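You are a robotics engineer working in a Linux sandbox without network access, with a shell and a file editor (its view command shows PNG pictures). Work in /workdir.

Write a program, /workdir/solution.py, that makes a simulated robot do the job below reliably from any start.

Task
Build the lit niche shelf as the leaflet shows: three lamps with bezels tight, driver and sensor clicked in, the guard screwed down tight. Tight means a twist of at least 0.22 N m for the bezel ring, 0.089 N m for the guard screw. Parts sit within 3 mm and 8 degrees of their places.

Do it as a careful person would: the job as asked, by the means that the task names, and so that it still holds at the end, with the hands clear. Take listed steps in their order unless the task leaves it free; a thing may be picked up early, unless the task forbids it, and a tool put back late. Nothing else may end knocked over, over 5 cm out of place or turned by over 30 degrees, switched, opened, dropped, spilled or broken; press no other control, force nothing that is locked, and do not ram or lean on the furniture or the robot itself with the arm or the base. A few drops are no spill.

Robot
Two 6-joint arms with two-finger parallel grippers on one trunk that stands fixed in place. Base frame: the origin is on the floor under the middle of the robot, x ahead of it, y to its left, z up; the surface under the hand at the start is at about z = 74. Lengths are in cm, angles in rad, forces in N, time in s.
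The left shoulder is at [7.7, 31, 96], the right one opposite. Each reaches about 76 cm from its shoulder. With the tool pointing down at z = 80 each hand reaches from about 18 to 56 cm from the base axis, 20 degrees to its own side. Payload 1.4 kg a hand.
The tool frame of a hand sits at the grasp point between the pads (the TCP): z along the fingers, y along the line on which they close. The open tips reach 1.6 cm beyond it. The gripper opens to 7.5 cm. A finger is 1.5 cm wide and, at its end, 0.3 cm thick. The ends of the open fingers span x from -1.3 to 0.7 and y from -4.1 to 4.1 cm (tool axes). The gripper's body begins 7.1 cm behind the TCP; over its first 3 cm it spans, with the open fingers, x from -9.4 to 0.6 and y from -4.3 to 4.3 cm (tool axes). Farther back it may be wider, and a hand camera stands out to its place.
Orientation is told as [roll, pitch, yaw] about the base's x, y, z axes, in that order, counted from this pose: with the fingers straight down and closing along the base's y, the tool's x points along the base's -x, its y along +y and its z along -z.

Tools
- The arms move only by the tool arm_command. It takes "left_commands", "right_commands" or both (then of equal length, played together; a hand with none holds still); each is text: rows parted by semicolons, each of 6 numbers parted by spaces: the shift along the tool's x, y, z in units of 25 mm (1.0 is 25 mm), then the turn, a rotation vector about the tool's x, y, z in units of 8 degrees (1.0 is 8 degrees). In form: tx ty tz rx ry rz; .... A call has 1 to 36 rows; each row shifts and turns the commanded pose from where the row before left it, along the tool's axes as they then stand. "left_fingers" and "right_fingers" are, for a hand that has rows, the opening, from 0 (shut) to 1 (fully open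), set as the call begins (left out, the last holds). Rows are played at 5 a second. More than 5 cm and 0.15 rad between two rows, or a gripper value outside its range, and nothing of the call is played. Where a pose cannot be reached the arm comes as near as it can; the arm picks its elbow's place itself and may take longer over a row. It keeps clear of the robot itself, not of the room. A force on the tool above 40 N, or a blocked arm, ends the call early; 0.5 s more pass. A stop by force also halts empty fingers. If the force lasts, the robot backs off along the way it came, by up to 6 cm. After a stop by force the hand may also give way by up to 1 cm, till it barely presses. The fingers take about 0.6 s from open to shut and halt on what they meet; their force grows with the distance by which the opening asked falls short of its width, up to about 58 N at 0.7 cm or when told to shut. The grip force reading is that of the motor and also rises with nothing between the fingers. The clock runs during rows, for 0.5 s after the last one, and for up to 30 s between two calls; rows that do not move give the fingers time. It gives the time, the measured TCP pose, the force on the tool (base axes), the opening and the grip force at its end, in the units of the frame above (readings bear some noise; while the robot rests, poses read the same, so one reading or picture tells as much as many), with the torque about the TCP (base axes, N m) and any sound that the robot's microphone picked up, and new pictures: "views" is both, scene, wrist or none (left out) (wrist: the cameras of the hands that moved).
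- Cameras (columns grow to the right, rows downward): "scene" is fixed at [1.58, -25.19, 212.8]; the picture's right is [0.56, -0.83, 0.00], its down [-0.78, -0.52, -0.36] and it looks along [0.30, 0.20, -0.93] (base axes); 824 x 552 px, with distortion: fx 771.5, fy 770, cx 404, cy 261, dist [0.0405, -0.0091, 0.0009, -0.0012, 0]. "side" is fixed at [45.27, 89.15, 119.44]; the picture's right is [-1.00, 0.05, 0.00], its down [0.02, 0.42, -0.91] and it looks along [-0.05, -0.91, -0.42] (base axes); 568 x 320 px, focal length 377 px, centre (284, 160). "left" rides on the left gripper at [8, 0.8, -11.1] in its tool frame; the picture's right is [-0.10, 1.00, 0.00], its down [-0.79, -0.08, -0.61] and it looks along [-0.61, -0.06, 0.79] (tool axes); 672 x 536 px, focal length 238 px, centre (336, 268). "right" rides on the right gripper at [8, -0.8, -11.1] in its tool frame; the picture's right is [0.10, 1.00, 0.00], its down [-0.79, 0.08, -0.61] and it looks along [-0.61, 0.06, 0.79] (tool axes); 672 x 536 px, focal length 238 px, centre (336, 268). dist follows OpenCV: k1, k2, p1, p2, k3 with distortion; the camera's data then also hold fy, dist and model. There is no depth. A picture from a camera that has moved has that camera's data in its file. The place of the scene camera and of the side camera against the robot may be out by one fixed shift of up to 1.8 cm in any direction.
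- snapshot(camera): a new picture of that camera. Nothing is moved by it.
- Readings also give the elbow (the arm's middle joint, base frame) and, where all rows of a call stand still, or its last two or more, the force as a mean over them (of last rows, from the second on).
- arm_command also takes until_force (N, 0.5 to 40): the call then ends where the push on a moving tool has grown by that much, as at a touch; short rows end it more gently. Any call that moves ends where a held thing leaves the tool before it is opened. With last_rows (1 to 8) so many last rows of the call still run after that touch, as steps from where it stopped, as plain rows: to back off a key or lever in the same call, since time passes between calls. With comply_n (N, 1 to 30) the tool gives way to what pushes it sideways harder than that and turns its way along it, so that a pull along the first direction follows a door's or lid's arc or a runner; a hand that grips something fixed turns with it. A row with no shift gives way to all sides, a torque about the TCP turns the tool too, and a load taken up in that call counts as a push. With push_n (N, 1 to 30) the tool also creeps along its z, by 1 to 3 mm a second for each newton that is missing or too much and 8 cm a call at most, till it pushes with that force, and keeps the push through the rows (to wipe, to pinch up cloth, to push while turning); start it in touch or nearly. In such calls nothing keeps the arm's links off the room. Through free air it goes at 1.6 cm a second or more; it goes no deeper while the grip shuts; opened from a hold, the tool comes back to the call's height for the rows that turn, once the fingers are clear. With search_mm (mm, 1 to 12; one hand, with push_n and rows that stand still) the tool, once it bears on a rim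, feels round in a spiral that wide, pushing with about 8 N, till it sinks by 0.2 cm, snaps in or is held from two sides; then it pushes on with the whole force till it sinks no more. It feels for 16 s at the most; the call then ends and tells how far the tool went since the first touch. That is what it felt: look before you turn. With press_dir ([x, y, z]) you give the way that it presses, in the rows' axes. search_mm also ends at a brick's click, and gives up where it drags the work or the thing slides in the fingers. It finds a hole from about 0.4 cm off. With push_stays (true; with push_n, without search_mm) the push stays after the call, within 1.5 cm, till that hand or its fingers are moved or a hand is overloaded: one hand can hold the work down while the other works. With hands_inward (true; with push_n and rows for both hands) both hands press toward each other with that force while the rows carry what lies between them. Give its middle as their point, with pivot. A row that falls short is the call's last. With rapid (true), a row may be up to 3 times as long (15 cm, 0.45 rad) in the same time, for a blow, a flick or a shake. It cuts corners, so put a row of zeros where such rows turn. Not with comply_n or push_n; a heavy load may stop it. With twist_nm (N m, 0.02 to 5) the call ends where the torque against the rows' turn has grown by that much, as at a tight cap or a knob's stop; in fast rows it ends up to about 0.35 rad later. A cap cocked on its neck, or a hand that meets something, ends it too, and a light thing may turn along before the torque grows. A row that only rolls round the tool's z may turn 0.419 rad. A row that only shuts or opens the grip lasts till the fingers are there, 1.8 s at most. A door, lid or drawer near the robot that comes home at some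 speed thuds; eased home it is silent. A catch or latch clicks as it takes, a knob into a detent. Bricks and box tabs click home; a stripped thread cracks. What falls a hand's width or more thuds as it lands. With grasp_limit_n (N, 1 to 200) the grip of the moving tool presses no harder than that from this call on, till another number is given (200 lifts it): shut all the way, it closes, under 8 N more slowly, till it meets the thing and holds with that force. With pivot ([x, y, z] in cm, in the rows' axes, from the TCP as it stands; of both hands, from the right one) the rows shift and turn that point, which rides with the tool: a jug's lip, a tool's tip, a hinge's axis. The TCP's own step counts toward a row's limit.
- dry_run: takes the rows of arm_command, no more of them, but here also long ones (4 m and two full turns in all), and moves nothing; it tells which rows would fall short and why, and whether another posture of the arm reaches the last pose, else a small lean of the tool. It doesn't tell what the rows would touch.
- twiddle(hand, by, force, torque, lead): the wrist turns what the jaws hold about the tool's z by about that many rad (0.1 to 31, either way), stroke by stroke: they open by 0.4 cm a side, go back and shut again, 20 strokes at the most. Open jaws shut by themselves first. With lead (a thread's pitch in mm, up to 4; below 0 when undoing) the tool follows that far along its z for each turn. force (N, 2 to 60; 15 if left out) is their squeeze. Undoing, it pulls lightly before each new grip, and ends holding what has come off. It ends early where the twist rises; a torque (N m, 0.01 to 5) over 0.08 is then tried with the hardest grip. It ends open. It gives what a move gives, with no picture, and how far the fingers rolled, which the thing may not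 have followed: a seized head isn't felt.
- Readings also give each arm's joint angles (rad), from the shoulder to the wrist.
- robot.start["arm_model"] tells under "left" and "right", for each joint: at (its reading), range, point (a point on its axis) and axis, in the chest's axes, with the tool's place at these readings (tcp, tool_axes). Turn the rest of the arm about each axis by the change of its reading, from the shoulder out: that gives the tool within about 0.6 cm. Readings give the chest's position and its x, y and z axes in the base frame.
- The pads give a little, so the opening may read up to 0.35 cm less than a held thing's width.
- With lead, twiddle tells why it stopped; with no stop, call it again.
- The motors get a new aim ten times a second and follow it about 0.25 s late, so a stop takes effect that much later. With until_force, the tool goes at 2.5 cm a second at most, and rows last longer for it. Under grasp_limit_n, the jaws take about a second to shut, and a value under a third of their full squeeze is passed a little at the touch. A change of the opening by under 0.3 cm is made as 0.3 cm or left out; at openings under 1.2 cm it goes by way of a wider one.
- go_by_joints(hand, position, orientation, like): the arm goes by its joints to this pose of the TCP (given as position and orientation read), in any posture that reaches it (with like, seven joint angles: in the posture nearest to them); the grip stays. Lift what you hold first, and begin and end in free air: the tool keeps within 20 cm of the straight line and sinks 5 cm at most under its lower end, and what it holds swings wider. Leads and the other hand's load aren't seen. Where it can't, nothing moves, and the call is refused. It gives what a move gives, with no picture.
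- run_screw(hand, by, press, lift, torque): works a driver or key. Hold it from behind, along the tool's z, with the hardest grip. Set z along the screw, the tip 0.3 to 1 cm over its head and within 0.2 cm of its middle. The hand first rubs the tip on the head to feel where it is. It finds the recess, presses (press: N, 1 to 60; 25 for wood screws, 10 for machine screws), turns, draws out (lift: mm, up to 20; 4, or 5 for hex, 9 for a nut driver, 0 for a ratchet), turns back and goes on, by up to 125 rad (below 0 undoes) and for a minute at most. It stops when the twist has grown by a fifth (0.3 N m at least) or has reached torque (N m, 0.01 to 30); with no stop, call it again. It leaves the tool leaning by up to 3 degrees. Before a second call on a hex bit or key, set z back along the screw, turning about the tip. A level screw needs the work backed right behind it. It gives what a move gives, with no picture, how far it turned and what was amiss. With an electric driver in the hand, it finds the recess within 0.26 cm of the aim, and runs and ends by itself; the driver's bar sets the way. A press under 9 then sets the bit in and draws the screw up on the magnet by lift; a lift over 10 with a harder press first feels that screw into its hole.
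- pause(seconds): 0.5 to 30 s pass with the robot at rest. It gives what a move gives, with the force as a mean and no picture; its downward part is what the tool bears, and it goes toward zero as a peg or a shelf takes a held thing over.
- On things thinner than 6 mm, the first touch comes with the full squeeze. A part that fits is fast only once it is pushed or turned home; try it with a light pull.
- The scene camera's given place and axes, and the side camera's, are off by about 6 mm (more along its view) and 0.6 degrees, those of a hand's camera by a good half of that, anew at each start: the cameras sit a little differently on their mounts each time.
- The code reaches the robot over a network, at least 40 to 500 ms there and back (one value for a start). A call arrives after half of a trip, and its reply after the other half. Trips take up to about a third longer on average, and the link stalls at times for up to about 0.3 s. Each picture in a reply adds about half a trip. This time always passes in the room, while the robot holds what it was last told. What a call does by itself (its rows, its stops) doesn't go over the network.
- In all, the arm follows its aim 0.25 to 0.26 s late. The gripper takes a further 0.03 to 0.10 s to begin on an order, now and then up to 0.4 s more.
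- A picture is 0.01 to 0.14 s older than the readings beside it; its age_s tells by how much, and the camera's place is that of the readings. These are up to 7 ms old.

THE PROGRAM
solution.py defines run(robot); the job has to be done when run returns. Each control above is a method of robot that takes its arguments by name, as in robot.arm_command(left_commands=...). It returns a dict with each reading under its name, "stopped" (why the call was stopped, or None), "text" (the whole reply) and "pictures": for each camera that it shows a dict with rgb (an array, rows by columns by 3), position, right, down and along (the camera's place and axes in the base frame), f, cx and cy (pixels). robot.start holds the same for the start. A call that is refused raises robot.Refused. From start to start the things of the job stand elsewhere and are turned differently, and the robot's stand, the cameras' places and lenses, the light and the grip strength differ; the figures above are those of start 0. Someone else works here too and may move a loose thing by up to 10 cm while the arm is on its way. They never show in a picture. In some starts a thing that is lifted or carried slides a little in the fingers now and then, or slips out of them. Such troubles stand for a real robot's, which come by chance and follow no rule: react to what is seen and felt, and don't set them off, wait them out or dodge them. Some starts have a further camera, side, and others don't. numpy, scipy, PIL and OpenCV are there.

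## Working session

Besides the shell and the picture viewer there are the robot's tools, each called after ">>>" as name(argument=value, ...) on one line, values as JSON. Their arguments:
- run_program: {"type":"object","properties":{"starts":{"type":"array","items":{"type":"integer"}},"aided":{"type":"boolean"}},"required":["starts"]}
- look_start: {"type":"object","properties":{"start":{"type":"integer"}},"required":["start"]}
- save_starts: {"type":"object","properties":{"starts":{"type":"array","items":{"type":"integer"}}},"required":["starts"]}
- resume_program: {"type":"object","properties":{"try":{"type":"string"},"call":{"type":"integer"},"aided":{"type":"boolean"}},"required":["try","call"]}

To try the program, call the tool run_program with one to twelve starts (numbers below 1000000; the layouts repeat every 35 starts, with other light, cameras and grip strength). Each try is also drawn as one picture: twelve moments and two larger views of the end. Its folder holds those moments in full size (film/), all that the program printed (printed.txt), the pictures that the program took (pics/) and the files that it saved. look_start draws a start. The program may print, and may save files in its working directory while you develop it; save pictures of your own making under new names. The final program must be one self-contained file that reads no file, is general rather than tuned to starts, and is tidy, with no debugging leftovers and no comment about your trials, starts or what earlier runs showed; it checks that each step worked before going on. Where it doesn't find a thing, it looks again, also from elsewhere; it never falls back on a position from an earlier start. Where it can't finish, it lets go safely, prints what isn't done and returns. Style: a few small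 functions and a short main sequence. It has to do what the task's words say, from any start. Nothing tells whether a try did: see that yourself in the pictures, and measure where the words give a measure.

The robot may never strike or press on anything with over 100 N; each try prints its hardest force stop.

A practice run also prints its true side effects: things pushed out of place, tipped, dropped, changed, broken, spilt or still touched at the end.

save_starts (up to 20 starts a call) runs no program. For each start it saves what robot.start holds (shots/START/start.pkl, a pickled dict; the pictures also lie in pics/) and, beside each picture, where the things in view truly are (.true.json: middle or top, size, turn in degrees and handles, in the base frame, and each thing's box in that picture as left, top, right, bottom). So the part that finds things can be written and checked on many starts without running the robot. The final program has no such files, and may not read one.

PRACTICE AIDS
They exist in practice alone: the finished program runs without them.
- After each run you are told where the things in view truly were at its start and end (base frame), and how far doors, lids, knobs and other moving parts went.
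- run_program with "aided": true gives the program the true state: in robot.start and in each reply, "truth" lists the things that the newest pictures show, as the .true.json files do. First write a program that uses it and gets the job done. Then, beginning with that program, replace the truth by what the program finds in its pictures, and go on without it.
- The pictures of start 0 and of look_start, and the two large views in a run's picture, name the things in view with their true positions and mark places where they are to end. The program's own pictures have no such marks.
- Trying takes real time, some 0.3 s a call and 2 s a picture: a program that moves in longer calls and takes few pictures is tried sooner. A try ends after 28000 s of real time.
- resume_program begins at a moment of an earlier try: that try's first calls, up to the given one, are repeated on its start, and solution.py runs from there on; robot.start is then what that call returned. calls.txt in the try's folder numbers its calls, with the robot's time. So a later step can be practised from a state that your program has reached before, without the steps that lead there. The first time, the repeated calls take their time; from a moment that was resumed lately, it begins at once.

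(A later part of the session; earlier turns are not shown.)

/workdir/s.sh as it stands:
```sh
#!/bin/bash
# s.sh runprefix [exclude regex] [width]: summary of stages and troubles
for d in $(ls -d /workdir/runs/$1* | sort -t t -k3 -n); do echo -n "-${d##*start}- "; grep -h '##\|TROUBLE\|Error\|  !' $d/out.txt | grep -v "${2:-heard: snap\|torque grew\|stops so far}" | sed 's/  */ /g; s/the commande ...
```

>>> run_program(starts=[2,3,10,12,18,21,23,25,26,27,30,32], aided=true)

```text
start 2: the program ran to its end; ended at 2894 s after 1176 calls; force stops 0; side effects: none; picture: runs/046_start2/film.png
truly, at the start (base frame, cm): niche shelf middle [43.2, 0.5, 75.4], turned -4.0 degrees; lamp housing middle [32.4, 44.2, 76.2], turned -90.0 degrees; light module middle [42.2, 44.1, 76.2], turned -90.0 degrees; diffuser middle [59.5, 43.6, 74.6], turned 178.0 degrees; lamp housing middle [32.4, 35.2, 76.2], turned -90.0 degrees; light module middle [42.1, 35.1, 76.2], turned -90.0 degrees; diffuser middle [52.2, 35.5, 75.5], turned -61.0 degrees; lamp housing middle [32.3, 26.2, 76.2], turned -90.0 degrees; light module middle [43.2, 23.2, 76.1], turned 98.0 degrees; diffuser middle [57.4, 25.8, 75.1], turned 126.0 degrees; driver guard middle [46.1, -22.8, 75.5], turned -90.0 degrees; bezel ring middle [32.5, -14.5, 76.0], turned 100.0 degrees; bezel ring middle [31.0, -26.0, 76.0], turned -90.0 degrees; bezel ring middle [26.8, -39.7, 75.7], turned 9.0 degrees; plug-in driver middle [39.0, -20.8, 76.6], turned -90.0 degrees; touch sensor middle [42.2, -37.8, 76.0], turned -22.0 degrees
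truly, at the end (base frame, cm): niche shelf middle [31.9, 5.0, 75.4], turned 91.0 degrees; lamp housing middle [35.5, 5.1, 76.7], turned 91.0 degrees; light module middle [36.1, 5.1, 77.7], turned 91.0 degrees; diffuser middle [59.5, 43.6, 74.6], turned 178.0 degrees; lamp housing middle [35.7, -4.5, 76.7], turned 91.0 degrees; light module middle [36.3, -4.5, 77.7], turned -89.0 degrees; diffuser middle [52.2, 35.5, 75.5], turned -61.0 degrees; lamp housing middle [35.3, 14.7, 76.7], turned 91.0 degrees; light module middle [47.6, 23.3, 76.1], turned 157.0 degrees; diffuser middle [57.4, 25.8, 75.1], turned 126.0 degrees; driver guard middle [46.1, -22.8, 75.5], turned -90.0 degrees; bezel ring middle [32.5, -14.5, 76.0], turned 101.0 degrees; bezel ring middle [31.0, -26.0, 76.0], turned -90.0 degrees; bezel ring middle [26.8, -39.7, 75.7], turned 9.0 degrees; plug-in driver middle [39.0, -20.8, 76.6], turned -90.0 degrees; touch sensor middle [46.5, -33.5, 76.0], turned -21.0 degrees
Stopped: no loose light module is in sight
Not done: seating a light module, seating a diffuser, seating a diffuser, seating a diffuser, seating a bezel ring, fastening a bezel ring, seating a bezel ring, fastening a bezel ring, seating a bezel ring, fastening a bezel ring, seating a touch sensor, fastening a touch sensor, seating a plug-in driver, fastening a plug-in driver, seating a driver guard, seating a guard screw, seating a guard screw, fastening a guard screw, fastening a guard screw

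start 3: the program ran to its end; ended at 3926 s after 1527 calls; force stops 0; side effects: none; picture: runs/046_start3/film.png
truly, at the start (base frame, cm): niche shelf middle [43.4, 1.5, 75.4], turned -2.0 degrees; lamp housing middle [20.3, 42.2, 75.8], turned 110.0 degrees; light module middle [37.4, 39.0, 76.2], turned 83.0 degrees; diffuser middle [50.1, 39.1, 75.5], turned 66.0 degrees; lamp housing middle [27.5, 31.0, 76.2], turned -90.0 degrees; light module middle [37.2, 31.0, 76.2], turned -90.0 degrees; diffuser middle [45.2, 31.0, 75.5], turned -90.0 degrees; lamp housing middle [27.5, 22.0, 76.2], turned -90.0 degrees; light module middle [37.2, 18.0, 75.9], turned -12.0 degrees; diffuser middle [58.3, 19.6, 74.6], turned 152.0 degrees; driver guard middle [41.1, -27.8, 75.5], turned -90.0 degrees; bezel ring middle [26.8, -15.7, 75.6], turned 66.0 degrees; bezel ring middle [26.0, -31.0, 76.0], turned -90.0 degrees; bezel ring middle [22.3, -41.0, 76.0], turned -104.0 degrees; plug-in driver middle [34.0, -25.8, 76.6], turned -90.0 degrees; touch sensor middle [49.6, -44.6, 75.1], turned 135.0 degrees
truly, at the end (base frame, cm): niche shelf middle [32.1, 0.9, 75.4], turned 90.0 degrees; lamp housing middle [35.6, 10.5, 76.7], turned 90.0 degrees; light module middle [36.2, 10.5, 77.7], turned 89.0 degrees; diffuser middle [36.3, 10.5, 78.6], turned 11.0 degrees; lamp housing middle [35.7, -8.7, 76.7], turned 89.0 degrees; light module middle [36.3, 0.9, 77.7], turned -91.0 degrees; diffuser middle [36.3, 0.9, 78.6], turned -119.0 degrees; lamp housing middle [35.6, 0.9, 76.7], turned 89.0 degrees; light module middle [36.3, -8.7, 77.7], turned 89.0 degrees; diffuser middle [36.3, -8.7, 78.6], turned 106.0 degrees; driver guard middle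 [27.3, -2.3, 77.4], turned -90.0 degrees; bezel ring middle [36.3, -8.7, 78.3], turned -25.0 degrees; bezel ring middle [36.3, 0.9, 78.3], turned -170.0 degrees; bezel ring middle [36.2, 10.5, 78.3], turned -121.0 degrees; plug-in driver middle [27.3, -2.3, 76.2], turned 90.0 degrees; touch sensor middle [27.2, 11.7, 76.7], turned -131.0 degrees

start 10: the program ran to its end; ended at 6501 s after 2531 calls; force stops 0; side effects: none; picture: runs/046_start10/film.png
truly, at the start (base frame, cm): niche shelf middle [48.4, 3.6, 75.4], turned 165.0 degrees; lamp housing middle [29.9, 46.3, 75.8], turned 50.0 degrees; light module middle [42.4, 47.3, 76.1], turned -39.0 degrees; diffuser middle [66.4, 39.5, 74.6], turned 34.0 degrees; lamp housing middle [37.5, 36.0, 76.2], turned -90.0 degrees; light module middle [45.7, 38.9, 76.1], turned 169.0 degrees; diffuser middle [58.3, 34.9, 75.5], turned 100.0 degrees; lamp housing middle [37.5, 27.0, 76.2], turned -90.0 degrees; light module middle [54.4, 20.5, 75.2], turned 41.0 degrees; diffuser middle [66.7, 27.6, 74.6], turned 55.0 degrees; driver guard middle [52.0, -24.5, 75.5], turned -97.0 degrees; bezel ring middle [37.7, -17.0, 76.0], turned -97.0 degrees; bezel ring middle [36.6, -25.9, 76.0], turned -97.0 degrees; bezel ring middle [35.6, -34.8, 76.0], turned -97.0 degrees; plug-in driver middle [45.2, -21.7, 76.6], turned -97.0 degrees; touch sensor middle [48.0, -35.6, 76.0], turned 175.0 degrees
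truly, at the end (base frame, cm): niche shelf middle [33.9, 3.8, 75.4], turned 89.0 degrees; lamp housing middle [37.5, 13.4, 76.7], turned 89.0 degrees; light module middle [38.0, 3.8, 77.7], turned -91.0 degrees; diffuser middle [37.9, -5.7, 78.6], turned -165.0 degrees; lamp housing middle [37.4, 3.8, 76.7], turned 89.0 degrees; light module middle [38.1, 13.3, 77.7], turned 89.0 degrees; diffuser middle [38.0, 3.8, 78.6], turned 25.0 degrees; lamp housing middle [37.3, -5.8, 76.7], turned 90.0 degrees; light module middle [37.9, -5.7, 77.7], turned 90.0 degrees; diffuser middle [38.2, 13.3, 78.6], turned 84.0 degrees; driver guard middle [29.1, 0.7, 77.4], turned -91.0 degrees; bezel ring middle [38.0, -5.7, 78.3], turned 155.0 degrees; bezel ring middle [38.1, 3.7, 78.3], turned -174.0 degrees; bezel ring middle [38.1, 13.4, 78.3], turned -98.0 degrees; plug-in driver middle [29.0, 0.7, 76.2], turned 90.0 degrees; touch sensor middle [29.2, 14.7, 76.7], turned -97.0 degrees
EXC

start 12: the program ran to its end; ended at 3770 s after 1617 calls; force stops 0; side effects: none; picture: runs/046_start12/film.png
truly, at the start (base frame, cm): niche shelf middle [50.9, 11.3, 75.4], turned 152.0 degrees; lamp housing middle [42.5, 50.0, 76.2], turned -90.0 degrees; light module middle [54.3, 50.0, 76.1], turned -98.0 degrees; diffuser middle [72.4, 41.3, 74.6], turned 176.0 degrees; lamp housing middle [42.5, 41.0, 76.2], turned -90.0 degrees; light module middle [50.2, 37.4, 76.1], turned 180.0 degrees; diffuser middle [59.7, 38.5, 75.5], turned -1.0 degrees; lamp housing middle [42.5, 32.0, 76.2], turned -90.0 degrees; light module middle [52.2, 32.0, 76.2], turned -90.0 degrees; diffuser middle [66.8, 30.6, 75.2], turned 166.0 degrees; driver guard middle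 [55.8, -16.8, 75.5], turned -92.0 degrees; bezel ring middle [40.9, -10.4, 76.0], turned -92.0 degrees; bezel ring middle [40.6, -19.4, 76.0], turned -92.0 degrees; bezel ring middle [42.8, -27.5, 76.0], turned 8.0 degrees; plug-in driver middle [48.8, -14.5, 76.6], turned -92.0 degrees; touch sensor middle [50.0, -33.4, 75.1], turned 35.0 degrees
truly, at the end (base frame, cm): niche shelf middle [39.1, 10.5, 75.4], turned 87.0 degrees; lamp housing middle [42.1, 0.7, 76.7], turned 87.0 degrees; light module middle [43.8, 19.7, 77.7], turned -94.0 degrees; diffuser middle [43.3, 10.1, 78.6], turned -53.0 degrees; lamp housing middle [42.6, 10.2, 76.7], turned 86.0 degrees; light module middle [42.7, 0.6, 77.7], turned -93.0 degrees; diffuser middle [42.7, 0.6, 78.6], turned 130.0 degrees; lamp housing middle [43.2, 19.8, 76.7], turned 86.0 degrees; light module middle [43.3, 10.1, 77.7], turned 86.0 degrees; diffuser middle [43.9, 19.7, 78.6], turned -125.0 degrees; driver guard middle [34.2, 7.5, 77.4], turned -92.0 degrees; bezel ring middle [42.8, 0.6, 78.3], turned 126.0 degrees; bezel ring middle [43.3, 10.2, 78.3], turned -98.0 degrees; bezel ring middle [43.8, 19.8, 78.3], turned 1.0 degrees; plug-in driver middle [34.1, 7.5, 76.2], turned 87.0 degrees; touch sensor middle [34.9, 21.5, 76.7], turned 105.0 degrees

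start 18: the program ran to its end; ended at 6201 s after 2530 calls; force stops 0; side effects: none; picture: runs/046_start18/film.png
truly, at the start (base frame, cm): niche shelf middle [35.1, -5.3, 75.4], turned -91.0 degrees; lamp housing middle [26.9, 34.5, 76.2], turned -89.0 degrees; light module middle [36.7, 34.7, 76.2], turned -89.0 degrees; diffuser middle [61.6, 24.2, 74.6], turned -74.0 degrees; lamp housing middle [27.1, 25.5, 76.2], turned -89.0 degrees; light module middle [38.1, 29.3, 76.1], turned 14.0 degrees; diffuser middle [44.9, 25.9, 75.5], turned -89.0 degrees; lamp housing middle [27.4, 16.5, 76.2], turned -89.0 degrees; light module middle [40.5, 14.9, 76.1], turned -33.0 degrees; diffuser middle [55.0, 11.9, 74.6], turned 36.0 degrees; driver guard middle [41.1, -32.8, 75.5], turned -90.0 degrees; bezel ring middle [52.0, -18.9, 75.1], turned 127.0 degrees; bezel ring middle [25.8, -27.6, 76.0], turned -6.0 degrees; bezel ring middle [23.0, -35.9, 76.0], turned -12.0 degrees; plug-in driver middle [34.4, -28.1, 76.6], turned 76.0 degrees; touch sensor middle [32.0, -46.6, 76.0], turned -36.0 degrees
truly, at the end (base frame, cm): niche shelf middle [31.7, -5.0, 75.4], turned -92.0 degrees; lamp housing middle [28.9, -55.8, 75.3], turned -128.0 degrees; light module middle [27.8, 4.8, 77.7], turned -93.0 degrees; diffuser middle [27.5, -4.7, 78.6], turned -171.0 degrees; lamp housing middle [28.1, -4.8, 76.7], turned -93.0 degrees; light module middle [28.4, -55.4, 76.2], turned 52.0 degrees; diffuser middle [21.1, -17.2, 76.1], turned 108.0 degrees; lamp housing middle [28.4, 4.8, 76.7], turned -93.0 degrees; light module middle [27.5, -4.7, 77.7], turned -93.0 degrees; diffuser middle [27.8, 4.8, 78.6], turned 4.0 degrees; driver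 guard middle [41.1, -32.8, 75.5], turned -90.0 degrees; bezel ring middle [27.5, -4.8, 78.3], turned -73.0 degrees; bezel ring middle [27.8, 4.8, 78.3], turned 31.0 degrees; bezel ring middle [28.4, -55.4, 77.3], turned -98.0 degrees; plug-in driver middle [34.4, -28.1, 76.6], turned 76.0 degrees; touch sensor middle [32.0, -46.6, 76.0], turned -36.0 degrees
Stopped: no loose lamp housing is in sight
Not done: seating a lamp housing, seating a light module, seating a diffuser, seating a bezel ring, fastening a bezel ring, seating a touch sensor, fastening a touch sensor, seating a plug-in driver, fastening a plug-in driver, seating a driver guard, seating a guard screw, seating a guard screw, fastening a guard screw, fastening a guard screw

start 21: the program ran to its end; ended at 4652 s after 1808 calls; force stops 0; side effects: none; picture: runs/046_start21/film.png
truly, at the start (base frame, cm): niche shelf middle [49.9, 8.3, 75.4], turned 14.0 degrees; lamp housing middle [37.5, 50.0, 76.2], turned -90.0 degrees; light module middle [48.4, 50.1, 76.2], turned -170.0 degrees; diffuser middle [57.4, 49.7, 75.5], turned 29.0 degrees; lamp housing middle [37.5, 41.0, 76.2], turned -90.0 degrees; light module middle [35.5, 24.9, 75.2], turned 169.0 degrees; diffuser middle [50.9, 39.9, 75.5], turned -17.0 degrees; lamp housing middle [60.3, 40.1, 76.2], turned -111.0 degrees; light module middle [51.8, 29.5, 76.1], turned -103.0 degrees; diffuser middle [63.4, 27.3, 74.6], turned 111.0 degrees; driver guard middle [51.1, -17.8, 75.5], turned -90.0 degrees; bezel ring middle [38.0, -11.0, 76.0], turned -179.0 degrees; bezel ring middle [36.0, -21.0, 76.0], turned -90.0 degrees; bezel ring middle [38.1, -33.1, 76.0], turned -92.0 degrees; plug-in driver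 middle [44.0, -15.8, 76.6], turned -90.0 degrees; touch sensor middle [43.8, -24.8, 76.0], turned 5.0 degrees
truly, at the end (base frame, cm):

start 23: the program ran to its end; ended at 2533 s after 968 calls; force stops 0; side effects: none; picture: runs/046_start23/film.png
truly, at the start (base frame, cm): niche shelf middle [41.8, -5.0, 75.4], turned 9.0 degrees; lamp housing middle [32.5, 40.0, 76.2], turned -90.0 degrees; light module middle [45.7, 42.1, 76.1], turned -60.0 degrees; diffuser middle [61.4, 31.8, 74.6], turned 152.0 degrees; lamp housing middle [32.5, 31.0, 76.2], turned -90.0 degrees; light module middle [48.8, 22.9, 76.1], turned 144.0 degrees; diffuser middle [49.5, 34.4, 75.5], turned -36.0 degrees; lamp housing middle [33.4, 14.4, 75.3], turned 31.0 degrees; light module middle [39.5, 29.6, 76.1], turned 73.0 degrees; diffuser middle [57.1, 17.9, 75.1], turned -14.0 degrees; driver guard middle [46.6, -27.2, 75.5], turned -91.0 degrees; bezel ring middle [31.6, -21.2, 76.0], turned -91.0 degrees; bezel ring middle [31.4, -30.2, 76.0], turned -91.0 degrees; bezel ring middle [37.8, -43.8, 75.9], turned 65.0 degrees; plug-in driver middle [39.5, -25.1, 76.6], turned -91.0 degrees; touch sensor middle [47.9, -42.0, 76.0], turned 100.0 degrees
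truly, at the end (base frame, cm): niche shelf middle [32.8, -2.7, 75.4], turned 91.0 degrees; lamp housing middle [36.4, -2.7, 76.7], turned 90.0 degrees; light module middle [37.1, -12.3, 77.7], turned -89.0 degrees; diffuser middle [61.4, 31.8, 74.6], turned 152.0 degrees; lamp housing middle [36.3, 6.9, 76.7], turned 91.0 degrees; light module middle [50.0, -20.5, 77.0], turned -16.0 degrees; diffuser middle [49.5, 34.4, 75.5], turned -36.0 degrees; lamp housing middle [36.5, -12.3, 76.7], turned 90.0 degrees; light module middle [37.1, -2.7, 77.7], turned 91.0 degrees; diffuser middle [57.1, 17.9, 75.1], turned -13.0 degrees; driver guard middle [46.6, -27.3, 75.5], turned -91.0 degrees; bezel ring middle [31.5, -21.3, 76.0], turned -91.0 degrees; bezel ring middle [31.4, -30.3, 76.0], turned -91.0 degrees; bezel ring middle [38.0, -44.1, 75.9], turned 65.0 degrees; plug-in driver middle [39.5, -25.5, 76.6], turned -92.0 degrees; touch sensor middle [48.1, -42.1, 76.0], turned 100.0 degrees
Stopped: no loose light module is in sight
Not done: seating a light module, seating a diffuser, seating a diffuser, seating a diffuser, seating a bezel ring, fastening a bezel ring, seating a bezel ring, fastening a bezel ring, seating a bezel ring, fastening a bezel ring, seating a touch sensor, fastening a touch sensor, seating a plug-in driver, fastening a plug-in driver, seating a driver guard, seating a guard screw, seating a guard screw, fastening a guard screw, fastening a guard screw

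start 25: the program ran to its end; ended at 6502 s after 2521 calls; force stops 0; side effects: none; picture: runs/046_start25/film.png
truly, at the start (base frame, cm): niche shelf middle [48.2, 1.5, 75.4], turned -90.0 degrees; lamp housing middle [37.5, 40.0, 76.2], turned -90.0 degrees; light module middle [48.9, 37.2, 76.1], turned -96.0 degrees; diffuser middle [66.6, 31.1, 74.6], turned -103.0 degrees; lamp housing middle [37.5, 31.0, 76.2], turned -90.0 degrees; light module middle [47.2, 29.2, 76.2], turned 66.0 degrees; diffuser middle [55.2, 31.0, 75.5], turned -90.0 degrees; lamp housing middle [37.5, 22.0, 76.2], turned -90.0 degrees; light module middle [47.2, 22.0, 76.2], turned -90.0 degrees; diffuser middle [60.9, 23.0, 75.4], turned 172.0 degrees; driver guard middle [51.1, -27.8, 75.5], turned -90.0 degrees; bezel ring middle [37.1, -20.4, 76.0], turned -170.0 degrees; bezel ring middle [36.0, -31.0, 76.0], turned -90.0 degrees; bezel ring middle [46.0, -44.5, 75.9], turned 160.0 degrees; plug-in driver middle [44.0, -25.8, 76.6], turned -90.0 degrees; touch sensor middle [45.4, -35.6, 76.0], turned 87.0 degrees
truly, at the end (base frame, cm): niche shelf middle [33.6, 0.8, 75.4], turned -91.0 degrees; lamp housing middle [30.2, 10.5, 76.7], turned -91.0 degrees; light module middle [29.3, -8.6, 77.7], turned 88.0 degrees; diffuser middle [29.3, -8.7, 78.6], turned 161.0 degrees; lamp housing middle [30.0, -8.7, 76.7], turned -92.0 degrees; light module middle [29.5, 0.9, 77.7], turned -92.0 degrees; diffuser middle [29.5, 0.9, 78.6], turned -90.0 degrees; lamp housing middle [30.1, 0.9, 76.7], turned -91.0 degrees; light module middle [29.6, 10.5, 77.7], turned 89.0 degrees; diffuser middle [29.5, 10.4, 78.6], turned -26.0 degrees; driver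 guard middle [38.4, 3.9, 77.4], turned -90.0 degrees; bezel ring middle [29.5, 10.5, 78.3], turned -129.0 degrees; bezel ring middle [29.4, 0.9, 78.3], turned 39.0 degrees; bezel ring middle [29.3, -8.7, 78.3], turned -175.0 degrees; plug-in driver middle [38.4, 4.0, 76.2], turned -91.0 degrees; touch sensor middle [38.3, -10.0, 76.7], turned 132.0 degrees
EXC

start 26: the program ran to its end; ended at 6502 s after 2532 calls; force stops 0; side effects: niche guard is still touched; picture: runs/046_start26/film.png
truly, at the start (base frame, cm): niche shelf middle [48.7, 5.5, 75.4], turned -152.0 degrees; lamp housing middle [30.8, 43.9, 76.0], turned -178.0 degrees; light module middle [47.2, 45.0, 76.2], turned -90.0 degrees; diffuser middle [74.2, 43.9, 74.6], turned 70.0 degrees; lamp housing middle [37.5, 36.0, 76.2], turned -90.0 degrees; light module middle [47.2, 36.0, 76.2], turned -90.0 degrees; diffuser middle [61.7, 34.3, 75.2], turned -50.0 degrees; lamp housing middle [37.5, 27.0, 76.2], turned -90.0 degrees; light module middle [47.2, 27.0, 76.2], turned -90.0 degrees; diffuser middle [55.2, 27.0, 75.5], turned -90.0 degrees; driver guard middle [50.4, -20.0, 75.5], turned 95.0 degrees; bezel ring middle [36.2, -15.4, 76.0], turned -130.0 degrees; bezel ring middle [36.0, -26.0, 76.0], turned -90.0 degrees; bezel ring middle [36.0, -35.0, 76.0], turned -90.0 degrees; plug-in driver middle [44.0, -20.8, 76.6], turned -90.0 degrees; touch sensor middle [42.2, -35.9, 76.0], turned -86.0 degrees
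truly, at the end (base frame, cm): niche shelf middle [34.0, 4.3, 75.4], turned 88.0 degrees; lamp housing middle [37.8, 13.7, 76.7], turned 87.0 degrees; light module middle [38.5, 13.7, 77.7], turned -94.0 degrees; diffuser middle [38.5, 13.6, 78.6], turned -41.0 degrees; lamp housing middle [37.6, 4.1, 76.7], turned 87.0 degrees; light module middle [37.9, -5.5, 77.7], turned -92.0 degrees; diffuser middle [38.3, 4.1, 78.6], turned 100.0 degrees; lamp housing middle [37.3, -5.5, 76.7], turned 87.0 degrees; light module middle [38.2, 4.1, 77.7], turned -93.0 degrees; diffuser middle [37.9, -5.4, 78.6], turned 11.0 degrees; driver guard middle [29.2, 1.2, 77.4], turned 88.0 degrees; bezel ring middle [38.5, 13.7, 78.3], turned 94.0 degrees; bezel ring middle [38.2, 4.1, 78.3], turned -168.0 degrees; bezel ring middle [37.9, -5.5, 78.3], turned -81.0 degrees; plug-in driver middle [29.1, 1.2, 76.2], turned 88.0 degrees; touch sensor middle [29.5, 15.2, 76.7], turned 17.0 degrees
EXC

start 27: the program ran to its end; ended at 2475 s after 981 calls; force stops 0; side effects: none; picture: runs/046_start27/film.png
truly, at the start (base frame, cm): niche shelf middle [53.3, 7.3, 75.4], turned 3.0 degrees; lamp housing middle [37.5, 50.0, 76.2], turned -90.0 degrees; light module middle [44.9, 54.4, 75.6], turned 167.0 degrees; diffuser middle [53.3, 52.2, 75.5], turned -53.0 degrees; lamp housing middle [37.5, 41.0, 76.2], turned -90.0 degrees; light module middle [54.6, 24.6, 75.2], turned -168.0 degrees; diffuser middle [53.3, 38.4, 75.5], turned 4.0 degrees; lamp housing middle [37.5, 32.0, 76.2], turned -90.0 degrees; light module middle [47.2, 32.0, 76.2], turned -90.0 degrees; diffuser middle [61.5, 27.3, 75.1], turned 175.0 degrees; driver guard middle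 [51.9, -11.8, 75.5], turned -93.0 degrees; bezel ring middle [36.0, -12.0, 76.0], turned -90.0 degrees; bezel ring middle [36.0, -21.0, 76.0], turned -90.0 degrees; bezel ring middle [34.4, -32.8, 76.0], turned 6.0 degrees; plug-in driver middle [44.0, -15.8, 76.6], turned -90.0 degrees; touch sensor middle [43.6, -33.3, 76.0], turned -27.0 degrees
truly, at the end (base frame, cm): niche shelf middle [33.6, 9.8, 75.4], turned 90.0 degrees; lamp housing middle [37.1, 19.4, 76.7], turned 90.0 degrees; light module middle [37.9, 9.8, 77.7], turned 90.0 degrees; diffuser middle [53.2, 52.2, 75.5], turned -53.0 degrees; lamp housing middle [37.2, 9.8, 76.7], turned 90.0 degrees; light module middle [54.4, 26.0, 72.5], turned -11.0 degrees; diffuser middle [53.3, 38.4, 75.5], turned 4.0 degrees; lamp housing middle [37.2, 0.2, 76.7], turned 89.0 degrees; light module middle [37.8, 0.2, 77.7], turned -91.0 degrees; diffuser middle [61.5, 27.3, 75.1], turned 175.0 degrees; driver guard middle [51.9, -11.8, 75.5], turned -93.0 degrees; bezel ring middle [36.0, -12.0, 76.0], turned -90.0 degrees; bezel ring middle [36.0, -21.0, 76.0], turned -90.0 degrees; bezel ring middle [34.4, -32.8, 76.0], turned 6.0 degrees; plug-in driver middle [47.4, -14.6, 76.4], turned -92.0 degrees; touch sensor middle [43.6, -33.3, 76.0], turned -27.0 degrees
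Stopped: no loose light module is in sight
Not done: seating a light module, seating a diffuser, seating a diffuser, seating a diffuser, seating a bezel ring, fastening a bezel ring, seating a bezel ring, fastening a bezel ring, seating a bezel ring, fastening a bezel ring, seating a touch sensor, fastening a touch sensor, seating a plug-in driver, fastening a plug-in driver, seating a driver guard, seating a guard screw, seating a guard screw, fastening a guard screw, fastening a guard screw

start 30: the program ran to its end; ended at 6508 s after 2622 calls; force stops 0; side effects: none; picture: runs/046_start30/film.png
truly, at the start (base frame, cm): niche shelf middle [48.2, -7.0, 75.4], turned -171.0 degrees; lamp housing middle [31.1, 33.3, 76.2], turned -86.0 degrees; light module middle [42.0, 35.3, 76.2], turned -6.0 degrees; diffuser middle [52.8, 36.5, 75.5], turned 98.0 degrees; lamp housing middle [31.7, 24.3, 76.2], turned -86.0 degrees; light module middle [43.0, 22.5, 76.1], turned -121.0 degrees; diffuser middle [55.0, 25.8, 75.4], turned 59.0 degrees; lamp housing middle [32.3, 15.3, 76.2], turned -86.0 degrees; light module middle [44.6, 12.4, 75.9], turned 10.0 degrees; diffuser middle [53.7, 17.3, 75.5], turned -151.0 degrees; driver guard middle [46.4, -32.4, 75.5], turned -92.0 degrees; bezel ring middle [31.6, -24.1, 76.0], turned 55.0 degrees; bezel ring middle [31.2, -35.1, 76.0], turned -92.0 degrees; bezel ring middle [28.9, -45.6, 76.0], turned 102.0 degrees; plug-in driver middle [39.4, -30.2, 76.6], turned -92.0 degrees; touch sensor middle [35.4, -44.1, 76.0], turned -27.0 degrees
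truly, at the end (base frame, cm): niche shelf middle [30.3, -2.6, 75.4], turned 92.0 degrees; lamp housing middle [33.5, 7.1, 76.7], turned 91.0 degrees; light module middle [34.1, 7.1, 77.7], turned 92.0 degrees; diffuser middle [34.4, -2.4, 78.6], turned 55.0 degrees; lamp housing middle [33.8, -2.4, 76.7], turned 93.0 degrees; light module middle [34.8, -12.0, 77.7], turned -87.0 degrees; diffuser middle [34.2, 7.1, 78.6], turned 83.0 degrees; lamp housing middle [34.2, -12.1, 76.7], turned 92.0 degrees; light module middle [34.4, -2.4, 77.7], turned -87.0 degrees; diffuser middle [34.8, -12.0, 78.6], turned 170.0 degrees; driver guard middle [25.7, -6.0, 77.4], turned 92.0 degrees; bezel ring middle [34.1, 7.1, 78.3], turned -10.0 degrees; bezel ring middle [34.5, -2.4, 78.3], turned -64.0 degrees; bezel ring middle [34.8, -12.0, 78.3], turned 40.0 degrees; plug-in driver middle [25.6, -6.0, 76.2], turned 92.0 degrees; touch sensor middle [25.1, 8.0, 76.7], turned 124.0 degrees
EXC

start 32: the program ran to its end; ended at 4175 s after 1511 calls; force stops 0; side effects: none; picture: runs/046_start32/film.png
truly, at the start (base frame, cm): niche shelf middle [45.3, 3.9, 75.4], turned 176.0 degrees; lamp housing middle [32.5, 45.0, 76.2], turned -90.0 degrees; light module middle [42.2, 45.0, 76.2], turned -90.0 degrees; diffuser middle [56.8, 46.2, 75.2], turned 118.0 degrees; lamp housing middle [32.5, 36.0, 76.2], turned -90.0 degrees; light module middle [46.4, 20.4, 75.2], turned 31.0 degrees; diffuser middle [47.7, 30.9, 75.5], turned -73.0 degrees; lamp housing middle [32.5, 27.0, 76.2], turned -90.0 degrees; light module middle [38.3, 20.6, 75.2], turned 93.0 degrees; diffuser middle [61.1, 33.3, 74.6], turned -66.0 degrees; driver guard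 middle [46.5, -22.7, 75.5], turned -92.0 degrees; bezel ring middle [31.6, -16.4, 76.0], turned -92.0 degrees; bezel ring middle [31.3, -25.4, 76.0], turned -92.0 degrees; bezel ring middle [34.0, -39.2, 75.8], turned 114.0 degrees; plug-in driver middle [39.5, -20.4, 76.6], turned -92.0 degrees; touch sensor middle [43.7, -35.3, 76.0], turned -64.0 degrees
truly, at the end (base frame, cm): niche shelf middle [32.1, 5.4, 75.4], turned 89.0 degrees; lamp housing middle [35.6, 5.3, 76.7], turned 88.0 degrees; light module middle [36.4, 14.9, 77.7], turned -92.0 degrees; diffuser middle [36.5, 15.0, 78.6], turned 147.0 degrees; lamp housing middle [35.8, 14.9, 76.7], turned 88.0 degrees; light module middle [36.3, 5.3, 77.7], turned 87.0 degrees; diffuser middle [36.3, 5.4, 78.6], turned 23.0 degrees; lamp housing middle [35.5, -4.3, 76.7], turned 88.0 degrees; light module middle [36.2, -4.3, 77.7], turned 87.0 degrees; diffuser middle [36.2, -4.2, 78.6], turned -129.0 degrees; driver guard middle [27.2, 2.4, 77.4], turned -91.0 degrees; bezel ring middle [36.1, -4.3, 78.3], turned 172.0 degrees; bezel ring middle [36.3, 5.3, 78.3], turned 174.0 degrees; bezel ring middle [36.4, 14.9, 78.3], turned -99.0 degrees; plug-in driver middle [27.2, 2.3, 76.2], turned 89.0 degrees; touch sensor middle [27.4, 16.3, 76.7], turned 31.0 degrees
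```

```bash
cd /workdir && ./s.sh 046 'heard: snap\|torque grew\|stops so far' 100 | awk '{k=$0; sub(/^ *[0-9]+ /,"",k); if(k==last){n++} else {if(n)print "     (x" n+1 ")"; n=0; print}; last=k}' | cut -c1-330
```

```text
-2- calibrate:40 move_shelf:88 housing0:58 housing1:57 housing2:61 
 139 ! 340.6 left [' the held thing left the tool; ']
 139 TROUBLE the left arm was stopped:  the held thing left the tool; 
module0:117 module1:67 
 283 TROUBLE no loose light module is in sight
     (x12)
1176 module2 FAILED no loose light module is in sight
-3- calibrate:45 move_shelf:193 housing0:68 housing1:73 
 149 TROUBLE the lamp housing is not where it was
housing2:325 module0:68 module1:66 module2:60 diffuser0:60 diffuser1:61 diffuser2:66 ring0:60 fix-ring:178 ring1:61 fix-ring:188 
 663 TROUBLE the bezel ring is not where it was
ring2:99 fix-ring:187 
 831 TROUBLE the touch sensor does not sit right
 869 TROUBLE the touch sensor is not where it was
 897 TROUBLE the touch sensor has tipped in the fingers
sensor0:343 fix-sensor:27 driver0:71 fix-driver:30 guard0:80 screw0:145 screw1:141 
1242 TROUBLE the fingers do not come down round the guard screw
fix-screw:646 
1480 ! 3780.7 right [' the held thing left the tool; ']
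fix-screw:572 
-10- calibrate:42 move_shelf:81 housing0:62 housing1:67 housing2:58 module0:59 module1:58 module2:58 diffuser0:115 diffuser1:61 diffuser2:104 ring0:56 fix-ring:164 ring1:60 fix-ring:166 ring2:59 fix-ring:168 sensor0:85 fix-sensor:28 driver0:58 fix-driver:30 guard0:59 screw0:79 screw1:136 
 981 TROUBLE the fingers do not come down round the guard screw
fix-screw:520 
1319 ! 3068.9 right [' the held thing left the tool; ']
1338 ! 3122.8 right [' the held thing left the tool; ']
1575 TROUBLE the guard screw does not get tight
1794 TROUBLE the fingers do not come down round the guard screw
2038 ! 5098.8 right [' the held thing left the tool; ']
2127 TROUBLE the guard screw does not get tight
2352 TROUBLE the fingers do not come down round the guard screw
2430 ! 6211.6 right [' the held thing left the tool; ']
2516 TROUBLE the fingers do not come down round the guard screw
 try: _persist(rig, step, *a); say('##', name, 'OK', round(now(rig) - t))
 if reply.get('time_s', 0) > LIMIT[0]: raise KeyError('time limit')
KeyError: 'time limit'
-12-  13 TROUBLE the shelf is not where it was
 29 TROUBLE in recovery the shelf is not where it was
     (x2)
 62 TROUBLE the shelf is not where it was
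     (x2)
calibrate:248 move_shelf:80 housing0:64 housing1:61 housing2:56 module0:64 module1:63 
 282 TROUBLE the light module does not sit right
module2:117 diffuser0:62 diffuser1:105 diffuser2:104 ring0:61 fix-ring:163 ring1:89 fix-ring:167 ring2:57 fix-ring:163 sensor0:60 fix-sensor:31 driver0:61 fix-driver:30 guard0:57 
 954 TROUBLE the fingers met something beside the guard screw
screw0:252 
1048 TROUBLE the guard screw has moved in the fingers
1075 TROUBLE the fingers met something beside the guard screw
screw1:292 fix-screw:594 
1556 ! 3620.8 left [' the held thing left the tool; ']
fix-screw:662 
-18- calibrate:40 move_shelf:94 housing0:54 housing1:57 housing2:60 module0:59 module1:55 module2:65 diffuser0:61 diffuser1:59 diffuser2:58 ring0:81 fix-ring:162 ring1:65 fix-ring:154 
 563 TROUBLE the bezel ring does not sit right
 625 TROUBLE the bezel ring does not go in
ring2:256 diffuser2:54 
 690 TROUBLE the bezel ring does not sit right
 719 TROUBLE the bezel ring is not where it was
 762 TROUBLE the bezel ring does not sit right
 818 TROUBLE the bezel ring has tipped in the fingers
ring2:394 
 862 TROUBLE no hand reaches far enough
diffuser2:114 
 948 TROUBLE no loose light module is in sight
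     (x7)
module2:1134 
1448 TROUBLE no loose lamp housing is in sight
     (x12)
2530 housing2 FAILED no loose lamp housing is in sight
-21- calibrate:46 move_shelf:158 housing0:73 
 114 ! 324.6 left [' the held thing left the tool; ']
 114 TROUBLE the left arm was stopped:  the held thing left the tool; 
housing1:109 
 157 ! 428.7 left [' the held thing left the tool; ']
 157 TROUBLE the left arm was stopped:  the held thing left the tool; 
housing2:116 module0:132 module1:74 module2:69 diffuser0:64 diffuser1:119 diffuser2:62 ring0:62 fix-ring:189 ring1:64 fix-ring:183 
 643 TROUBLE the bezel ring has moved in the fingers
ring2:143 fix-ring:185 sensor0:68 fix-sensor:33 driver0:69 fix-driver:34 guard0:56 
 909 TROUBLE the fingers met something beside the guard screw
     (x2)
screw0:420 screw1:882 fix-screw:503 fix-screw:733 
-23- calibrate:44 move_shelf:141 housing0:65 housing1:68 housing2:69 
 177 TROUBLE the light module is not where it was
module0:144 housing0:61 module0:62 module1:59 
 326 TROUBLE no loose light module is in sight
     (x12)
 968 module2 FAILED no loose light module is in sight
-25- calibrate:45 move_shelf:88 housing0:58 housing1:54 housing2:66 
 147 TROUBLE the light module does not sit right
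module0:146 module1:71 module2:68 diffuser0:129 diffuser1:94 diffuser2:106 ring0:66 fix-ring:189 ring1:66 fix-ring:185 ring2:129 fix-ring:181 sensor0:75 fix-sensor:23 driver0:66 fix-driver:36 guard0:64 
 875 TROUBLE the guard screw is not where it was
 921 TROUBLE the fingers met something beside the guard screw
1001 TROUBLE the guard screw does not sit right
1265 TROUBLE no loose guard screw is in sight
1308 TROUBLE the fingers met something beside the guard screw
1562 TROUBLE no loose guard screw is in sight
     (x2)
1878 TROUBLE the fingers met something beside the guard screw
2148 TROUBLE no loose guard screw is in sight
     (x2)
 try: _persist(rig, step, *a); say('##', name, 'OK', round(now(rig) - t))
 if reply.get('time_s', 0) > LIMIT[0]: raise KeyError('time limit')
KeyError: 'time limit'
-26- calibrate:42 move_shelf:85 housing0:64 housing1:63 housing2:58 module0:64 module1:59 module2:55 diffuser0:64 diffuser1:108 
 383 TROUBLE no loose diffuser is in sight
diffuser2:364 ring0:52 fix-ring:166 ring1:61 fix-ring:172 ring2:78 fix-ring:162 sensor0:94 fix-sensor:34 driver0:68 fix-driver:34 guard0:56 screw0:195 
1007 TROUBLE the fingers met something beside the guard screw
     (x2)
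screw1:361 
1398 ! 3268.4 left [' the held thing left the tool; ']
1551 TROUBLE the guard screw does not get tight
1827 TROUBLE the fingers do not come down round the guard screw
fix-screw:2749 
2357 TROUBLE the fingers do not come down round the guard screw
     (x2)
 try: _persist(rig, step, *a); say('##', name, 'OK', round(now(rig) - t))
 if reply.get('time_s', 0) > LIMIT[0]: raise KeyError('time limit')
KeyError: 'time limit'
-27- calibrate:41 move_shelf:92 housing0:60 housing1:57 housing2:67 module0:80 module1:64 
 249 TROUBLE no loose light module is in sight
     (x12)
 981 module2 FAILED no loose light module is in sight
-30- calibrate:44 move_shelf:87 housing0:80 housing1:70 housing2:73 module0:66 module1:72 module2:66 diffuser0:63 diffuser1:68 diffuser2:64 ring0:57 fix-ring:170 ring1:77 fix-ring:176 ring2:62 fix-ring:183 sensor0:66 fix-sensor:26 driver0:69 fix-driver:26 guard0:63 
 778 TROUBLE the guard screw has moved in the fingers
     (x3)
screw0:330 
1090 TROUBLE no loose guard screw is in sight
1178 TROUBLE the fingers did not get the guard screw
1293 ! 3088.7 left [' the held thing left the tool; ']
1293 TROUBLE the left arm was stopped:  the held thing left the tool; 
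1523 TROUBLE no loose guard screw is in sight
     (x4)
2367 TROUBLE the guard screw is not where it was
 try: _persist(rig, step, *a); say('##', name, 'OK', round(now(rig) - t))
 if reply.get('time_s', 0) > LIMIT[0]: raise KeyError('time limit')
KeyError: 'time limit'
-32- calibrate:47 move_shelf:150 housing0:75 
 108 ! 316.6 left [' the held thing left the tool; ']
 108 TROUBLE the left arm was stopped:  the held thing left the tool; 
 112 TROUBLE in recovery the lamp housing slipped out of the fingers
housing1:135 housing2:82 module0:71 module1:95 module2:63 diffuser0:72 diffuser1:66 diffuser2:71 ring0:62 fix-ring:195 ring1:64 fix-ring:204 ring2:62 fix-ring:202 sensor0:74 fix-sensor:35 driver0:74 fix-driver:38 guard0:67 screw0:177 
 884 TROUBLE the fingers met something beside the guard screw
screw1:242 
1201 ! 3207.1 left [' the held thing left the tool; ']
fix-screw:1037 fix-screw:704 
```

```bash
cd /workdir && for s in 3 10 25 2; do echo "-- $s"; grep "=====" runs/046_start$s/out.txt | awk 'NR%5==1 || /screw/{printf "%s %s@%s %s cpu%s | ", $1,$3,$5,$6,$8}'; echo; ls -l --time-style=+%H:%M runs/046_start$s/out.txt | awk '{print $6}'; done; for d in runs/046*; do echo -n "${d##*start}:$(stat -c %y $d/out.txt | cut -c12-16) "; done; echo; tail -3 runs/046_start21/out.txt; tail -3 runs/046_start21/printed.txt; du -sh runs/046_start10
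```

```text
-- 3
0 calibrate@0 09:45:09 cpu1 | 260 module0@704 09:55:36 cpu86 | 386 diffuser2@1020 10:01:48 cpu120 | 654 ring2@1574 10:23:55 cpu143 | 971 fix-driver@2301 10:42:49 cpu194 | 1015 screw0@2411 10:44:58 cpu201 | 1072 screw1@2556 10:47:14 cpu208 | 1129 fix-screw@2697 10:49:31 cpu216 | 1341 fix-screw@3344 11:15:16 cpu226 | 
11:42
-- 10
0 calibrate@0 09:44:45 cpu0 | 125 module0@309 09:49:49 cpu32 | 274 diffuser2@659 09:56:07 cpu72 | 562 ring2@1210 10:16:21 cpu100 | 758 fix-driver@1608 10:28:13 cpu121 | 798 screw0@1698 10:29:46 cpu127 | 834 screw1@1777 10:31:19 cpu132 | 895 fix-screw@1913 10:34:05 cpu141 | 1085 fix-screw@2433 10:57:31 cpu149 | 
13:37
-- 25
0 calibrate@0 09:44:46 cpu1 | 120 module0@311 09:49:42 cpu32 | 323 diffuser2@819 09:59:01 cpu81 | 611 ring2@1431 10:23:13 cpu106 | 827 fix-driver@1906 10:38:18 cpu140 | 866 screw0@2006 10:39:45 cpu146 | 
11:28
-- 2
0 calibrate@0 09:44:26 cpu1 | 124 module0@305 09:49:20 cpu32 | 
10:22
10:13:37 12:11:44 18:11:33 2:10:22 21:11:54 23:10:20 25:11:28 26:13:11 27:10:38 3:11:42 30:11:30 32:11:59 
1802         end 1.4 0.78 46.5 [-1.8  0.7  1.2] twists [21]
1805        hop [-0.7 -0.2  1.5]
1806 ## fix-screw OK 733
458M	runs/046_start10
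```

```bash
cd /workdir && for s in 3 10 12 21 26 32; do echo "-- $s"; grep -h "probe\|standing\|===== fix-screw\|TROUBLE the guard screw does not get\|come down" runs/046_start$s/out.txt | sed 's/  */ /g' | awk '/probe/{printf " p%s/%.0f/%s/%s", $3,$4,$5,$6; next} /standing/{printf " [S%.1f,%.1f]",$3,$4; next} /=====/{printf "\n%s:", $1; next} {printf " !%s", $NF}' | cut -c1-700; echo; done
```

```text
-- 3

1129: !screw [S0.1,0.1] p0/38/0.75/0.3 p0/17/0.78/0.3 p1/43/0.75/0.18 p1/18/0.82/0.31 p1/38/0.78/0.3 p1/39/0.78/0.3 p2/54/0.75/0.23
1341: [S1.5,1.1] p0/39/0.78/0.31 p0/40/0.78/0.3 p0/40/0.78/0.29 p0/19/0.82/0.3 p0/40/0.78/0.3 p1/54/0.75/0.03 p2/41/0.78/0.14

-- 10

895: !screw [S0.8,1.1] p0/37/0.78/0.31 p0/37/0.77/0.3 p0/37/0.78/0.3 p1/37/0.78/0.05 p2/37/0.78/0.05
1085: [S0.7,0.5] p0/37/0.78/0.31 p0/35/0.76/0.3 p0/37/0.78/0.29 p0/37/0.76/0.3 p0/38/0.78/0.3 p0/37/0.76/0.3 p0/39/0.76/0.3 [S0.5,0.4] p0/36/0.76/0.29 p0/37/0.78/0.31 p0/37/0.78/0.3 p0/40/0.76/0.3 p0/38/0.76/0.3 p0/39/0.76/0.3 p0/39/0.76/0.29 [S-0.0,0.4] p0/37/0.78/0.3 p0/39/0.76/0.3 p0/39/0.76/0.3 p0/39/0.76/0.3 p0/39/0.76/0.3 p0/39/0.76/0.3 p0/39/0.76/0.3 [S0.1,0.4] p0/36/0.76/0.3 p0/39/0.76/0.29 p0/39/0.76/0.3 p0/39/0.76/0.29 p0/39/0.76/0.29 p0/39/0.76/0.29 p0/37/0.78/0.28 !tight [S-0.0,0.4] p0/38/0.78/0.3 p0/38/0.78/0.3 p0/37/0.78/0.3 p0/38/0.78/0.3 p0/37/0.78/0.3 p0/36/0.76/0.3 p0/37/0.78/0.31 [S-0.3,0.1] p0/36/0.78/0.3 p0/50/0.77/0.3 p0/37/0.78/0.29 p0/37/0.78/0.29 p0/36/0.78/0.29 p0/3

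-- 12

1142: [S0.6,0.2] p0/43/0.78/0.31 p0/43/0.78/0.3 p0/43/0.76/0.3 p0/44/0.76/0.29 p0/43/0.76/0.29 p0/44/0.76/0.29 p0/21/0.79/0.3 [S-0.3,0.2] p1/42/0.76/0.17 p2/59/0.76/0.05
1344: [S1.1,0.1] p0/42/0.78/0.31 p0/59/0.78/0.31 p0/44/0.76/0.31 p0/40/0.7/0.3 p0/45/0.76/0.31 p0/46/0.76/0.31 p1/44/0.78/0.16 [S0.3,0.5] p1/44/0.78/0.3 p2/44/0.78/0.05

-- 21

1364: [S0.3,0.6] p0/43/0.78/0.31 p1/45/0.78/0.08 p1/45/0.78/0.3 p1/45/0.78/0.3 p2/60/0.75/0.01
1523: [S1.1,0.3] p0/45/0.78/0.31 p0/45/0.78/0.3 p0/45/0.78/0.31 p1/60/0.78/0.08 p1/20/0.8/0.32 p1/45/0.78/0.31 p2/46/0.78/0.15

-- 26

1143: [S0.2,0.4] p0/36/0.77/0.31 p0/37/0.77/0.3 p0/37/0.79/0.29 p0/37/0.79/0.29 p0/37/0.77/0.29 p0/50/0.74/0.29 p0/38/0.79/0.29 [S-0.7,0.3] p0/37/0.79/0.29 p0/37/0.79/0.29 p0/38/0.79/0.29 p0/38/0.79/0.29 p0/39/0.77/0.29 p0/40/0.77/0.29 p0/38/0.79/0.29 [S-0.2,0.4] p0/37/0.79/0.3 p0/38/0.79/0.3 p0/37/0.79/0.3 p0/37/0.79/0.3 p0/35/0.77/0.3 p0/39/0.77/0.29 p0/40/0.77/0.29 [S-0.6,0.2] p0/38/0.79/0.29 p0/37/0.79/0.3 p0/38/0.77/0.3 p0/38/0.79/0.29 p0/36/0.77/0.3 p0/39/0.77/0.3 p0/40/0.77/0.3 !tight [S-0.7,-0.0] p0/37/0.79/0.3 p0/38/0.79/0.29 p0/37/0.77/0.3 p0/39/0.77/0.3 p0/40/0.77/0.3 p0/40/0.77/0.29 p1/40/0.74/0.03 [S-0.5,0.1] p1/39/0.77/0.3 p1/38/0.79/0.29 p1/39/0.77/0.3 p1/40/0.77/0.3 p1/40/0.7
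2099: [S1.2,0.5] p0/37/0.77/0.31 p0/37/0.79/0.31 p0/37/0.77/0.3 p0/36/0.74/0.3 p0/40/0.74/0.3 p0/39/0.74/0.3 p0/39/0.74/0.3 [S0.1,-0.0] p0/35/0.77/0.3 p0/40/0.74/0.3 !screw [S0.0,0.5] p0/35/0.74/0.3 p0/38/0.77/0.3 p0/38/0.74/0.3 p0/50/0.74/0.3 p0/39/0.74/0.29 p0/39/0.74/0.29 p0/38/0.74/0.29 [S-0.2,0.0] p0/37/0.74/0.3 p0/39/0.74/0.3 p0/38/0.74/0.3 p0/38/0.74/0.3 !screw

-- 32

946: [S0.8,-0.3] p0/43/0.78/0.3 p0/44/0.78/0.3 p0/46/0.78/0.28 p0/46/0.75/0.29 p0/46/0.72/0.29 p0/46/0.72/0.3 p0/16/0.78/0.3 [S-1.1,-0.4] p0/44/0.75/0.3 p0/47/0.75/0.3 p0/17/0.78/0.3 p0/44/0.75/0.3 p0/44/0.75/0.3 p0/18/0.78/0.3 p0/42/0.75/0.3 [S-1.3,-0.6] p0/45/0.75/0.3 p1/46/0.75/0.03 p1/45/0.78/0.3 p1/45/0.78/0.3 p2/46/0.78/0.04
1283: [S2.8,1.2] p0/44/0.78/0.3 p0/60/0.78/0.31 p0/45/0.78/0.31 p0/45/0.78/0.3 p1/46/0.75/0.28 p1/46/0.78/0.3 p1/45/0.78/0.3 [S1.3,1.3] p1/44/0.78/0.29 p1/46/0.78/0.29 p1/46/0.78/0.3 p2/46/0.78/0.05
```

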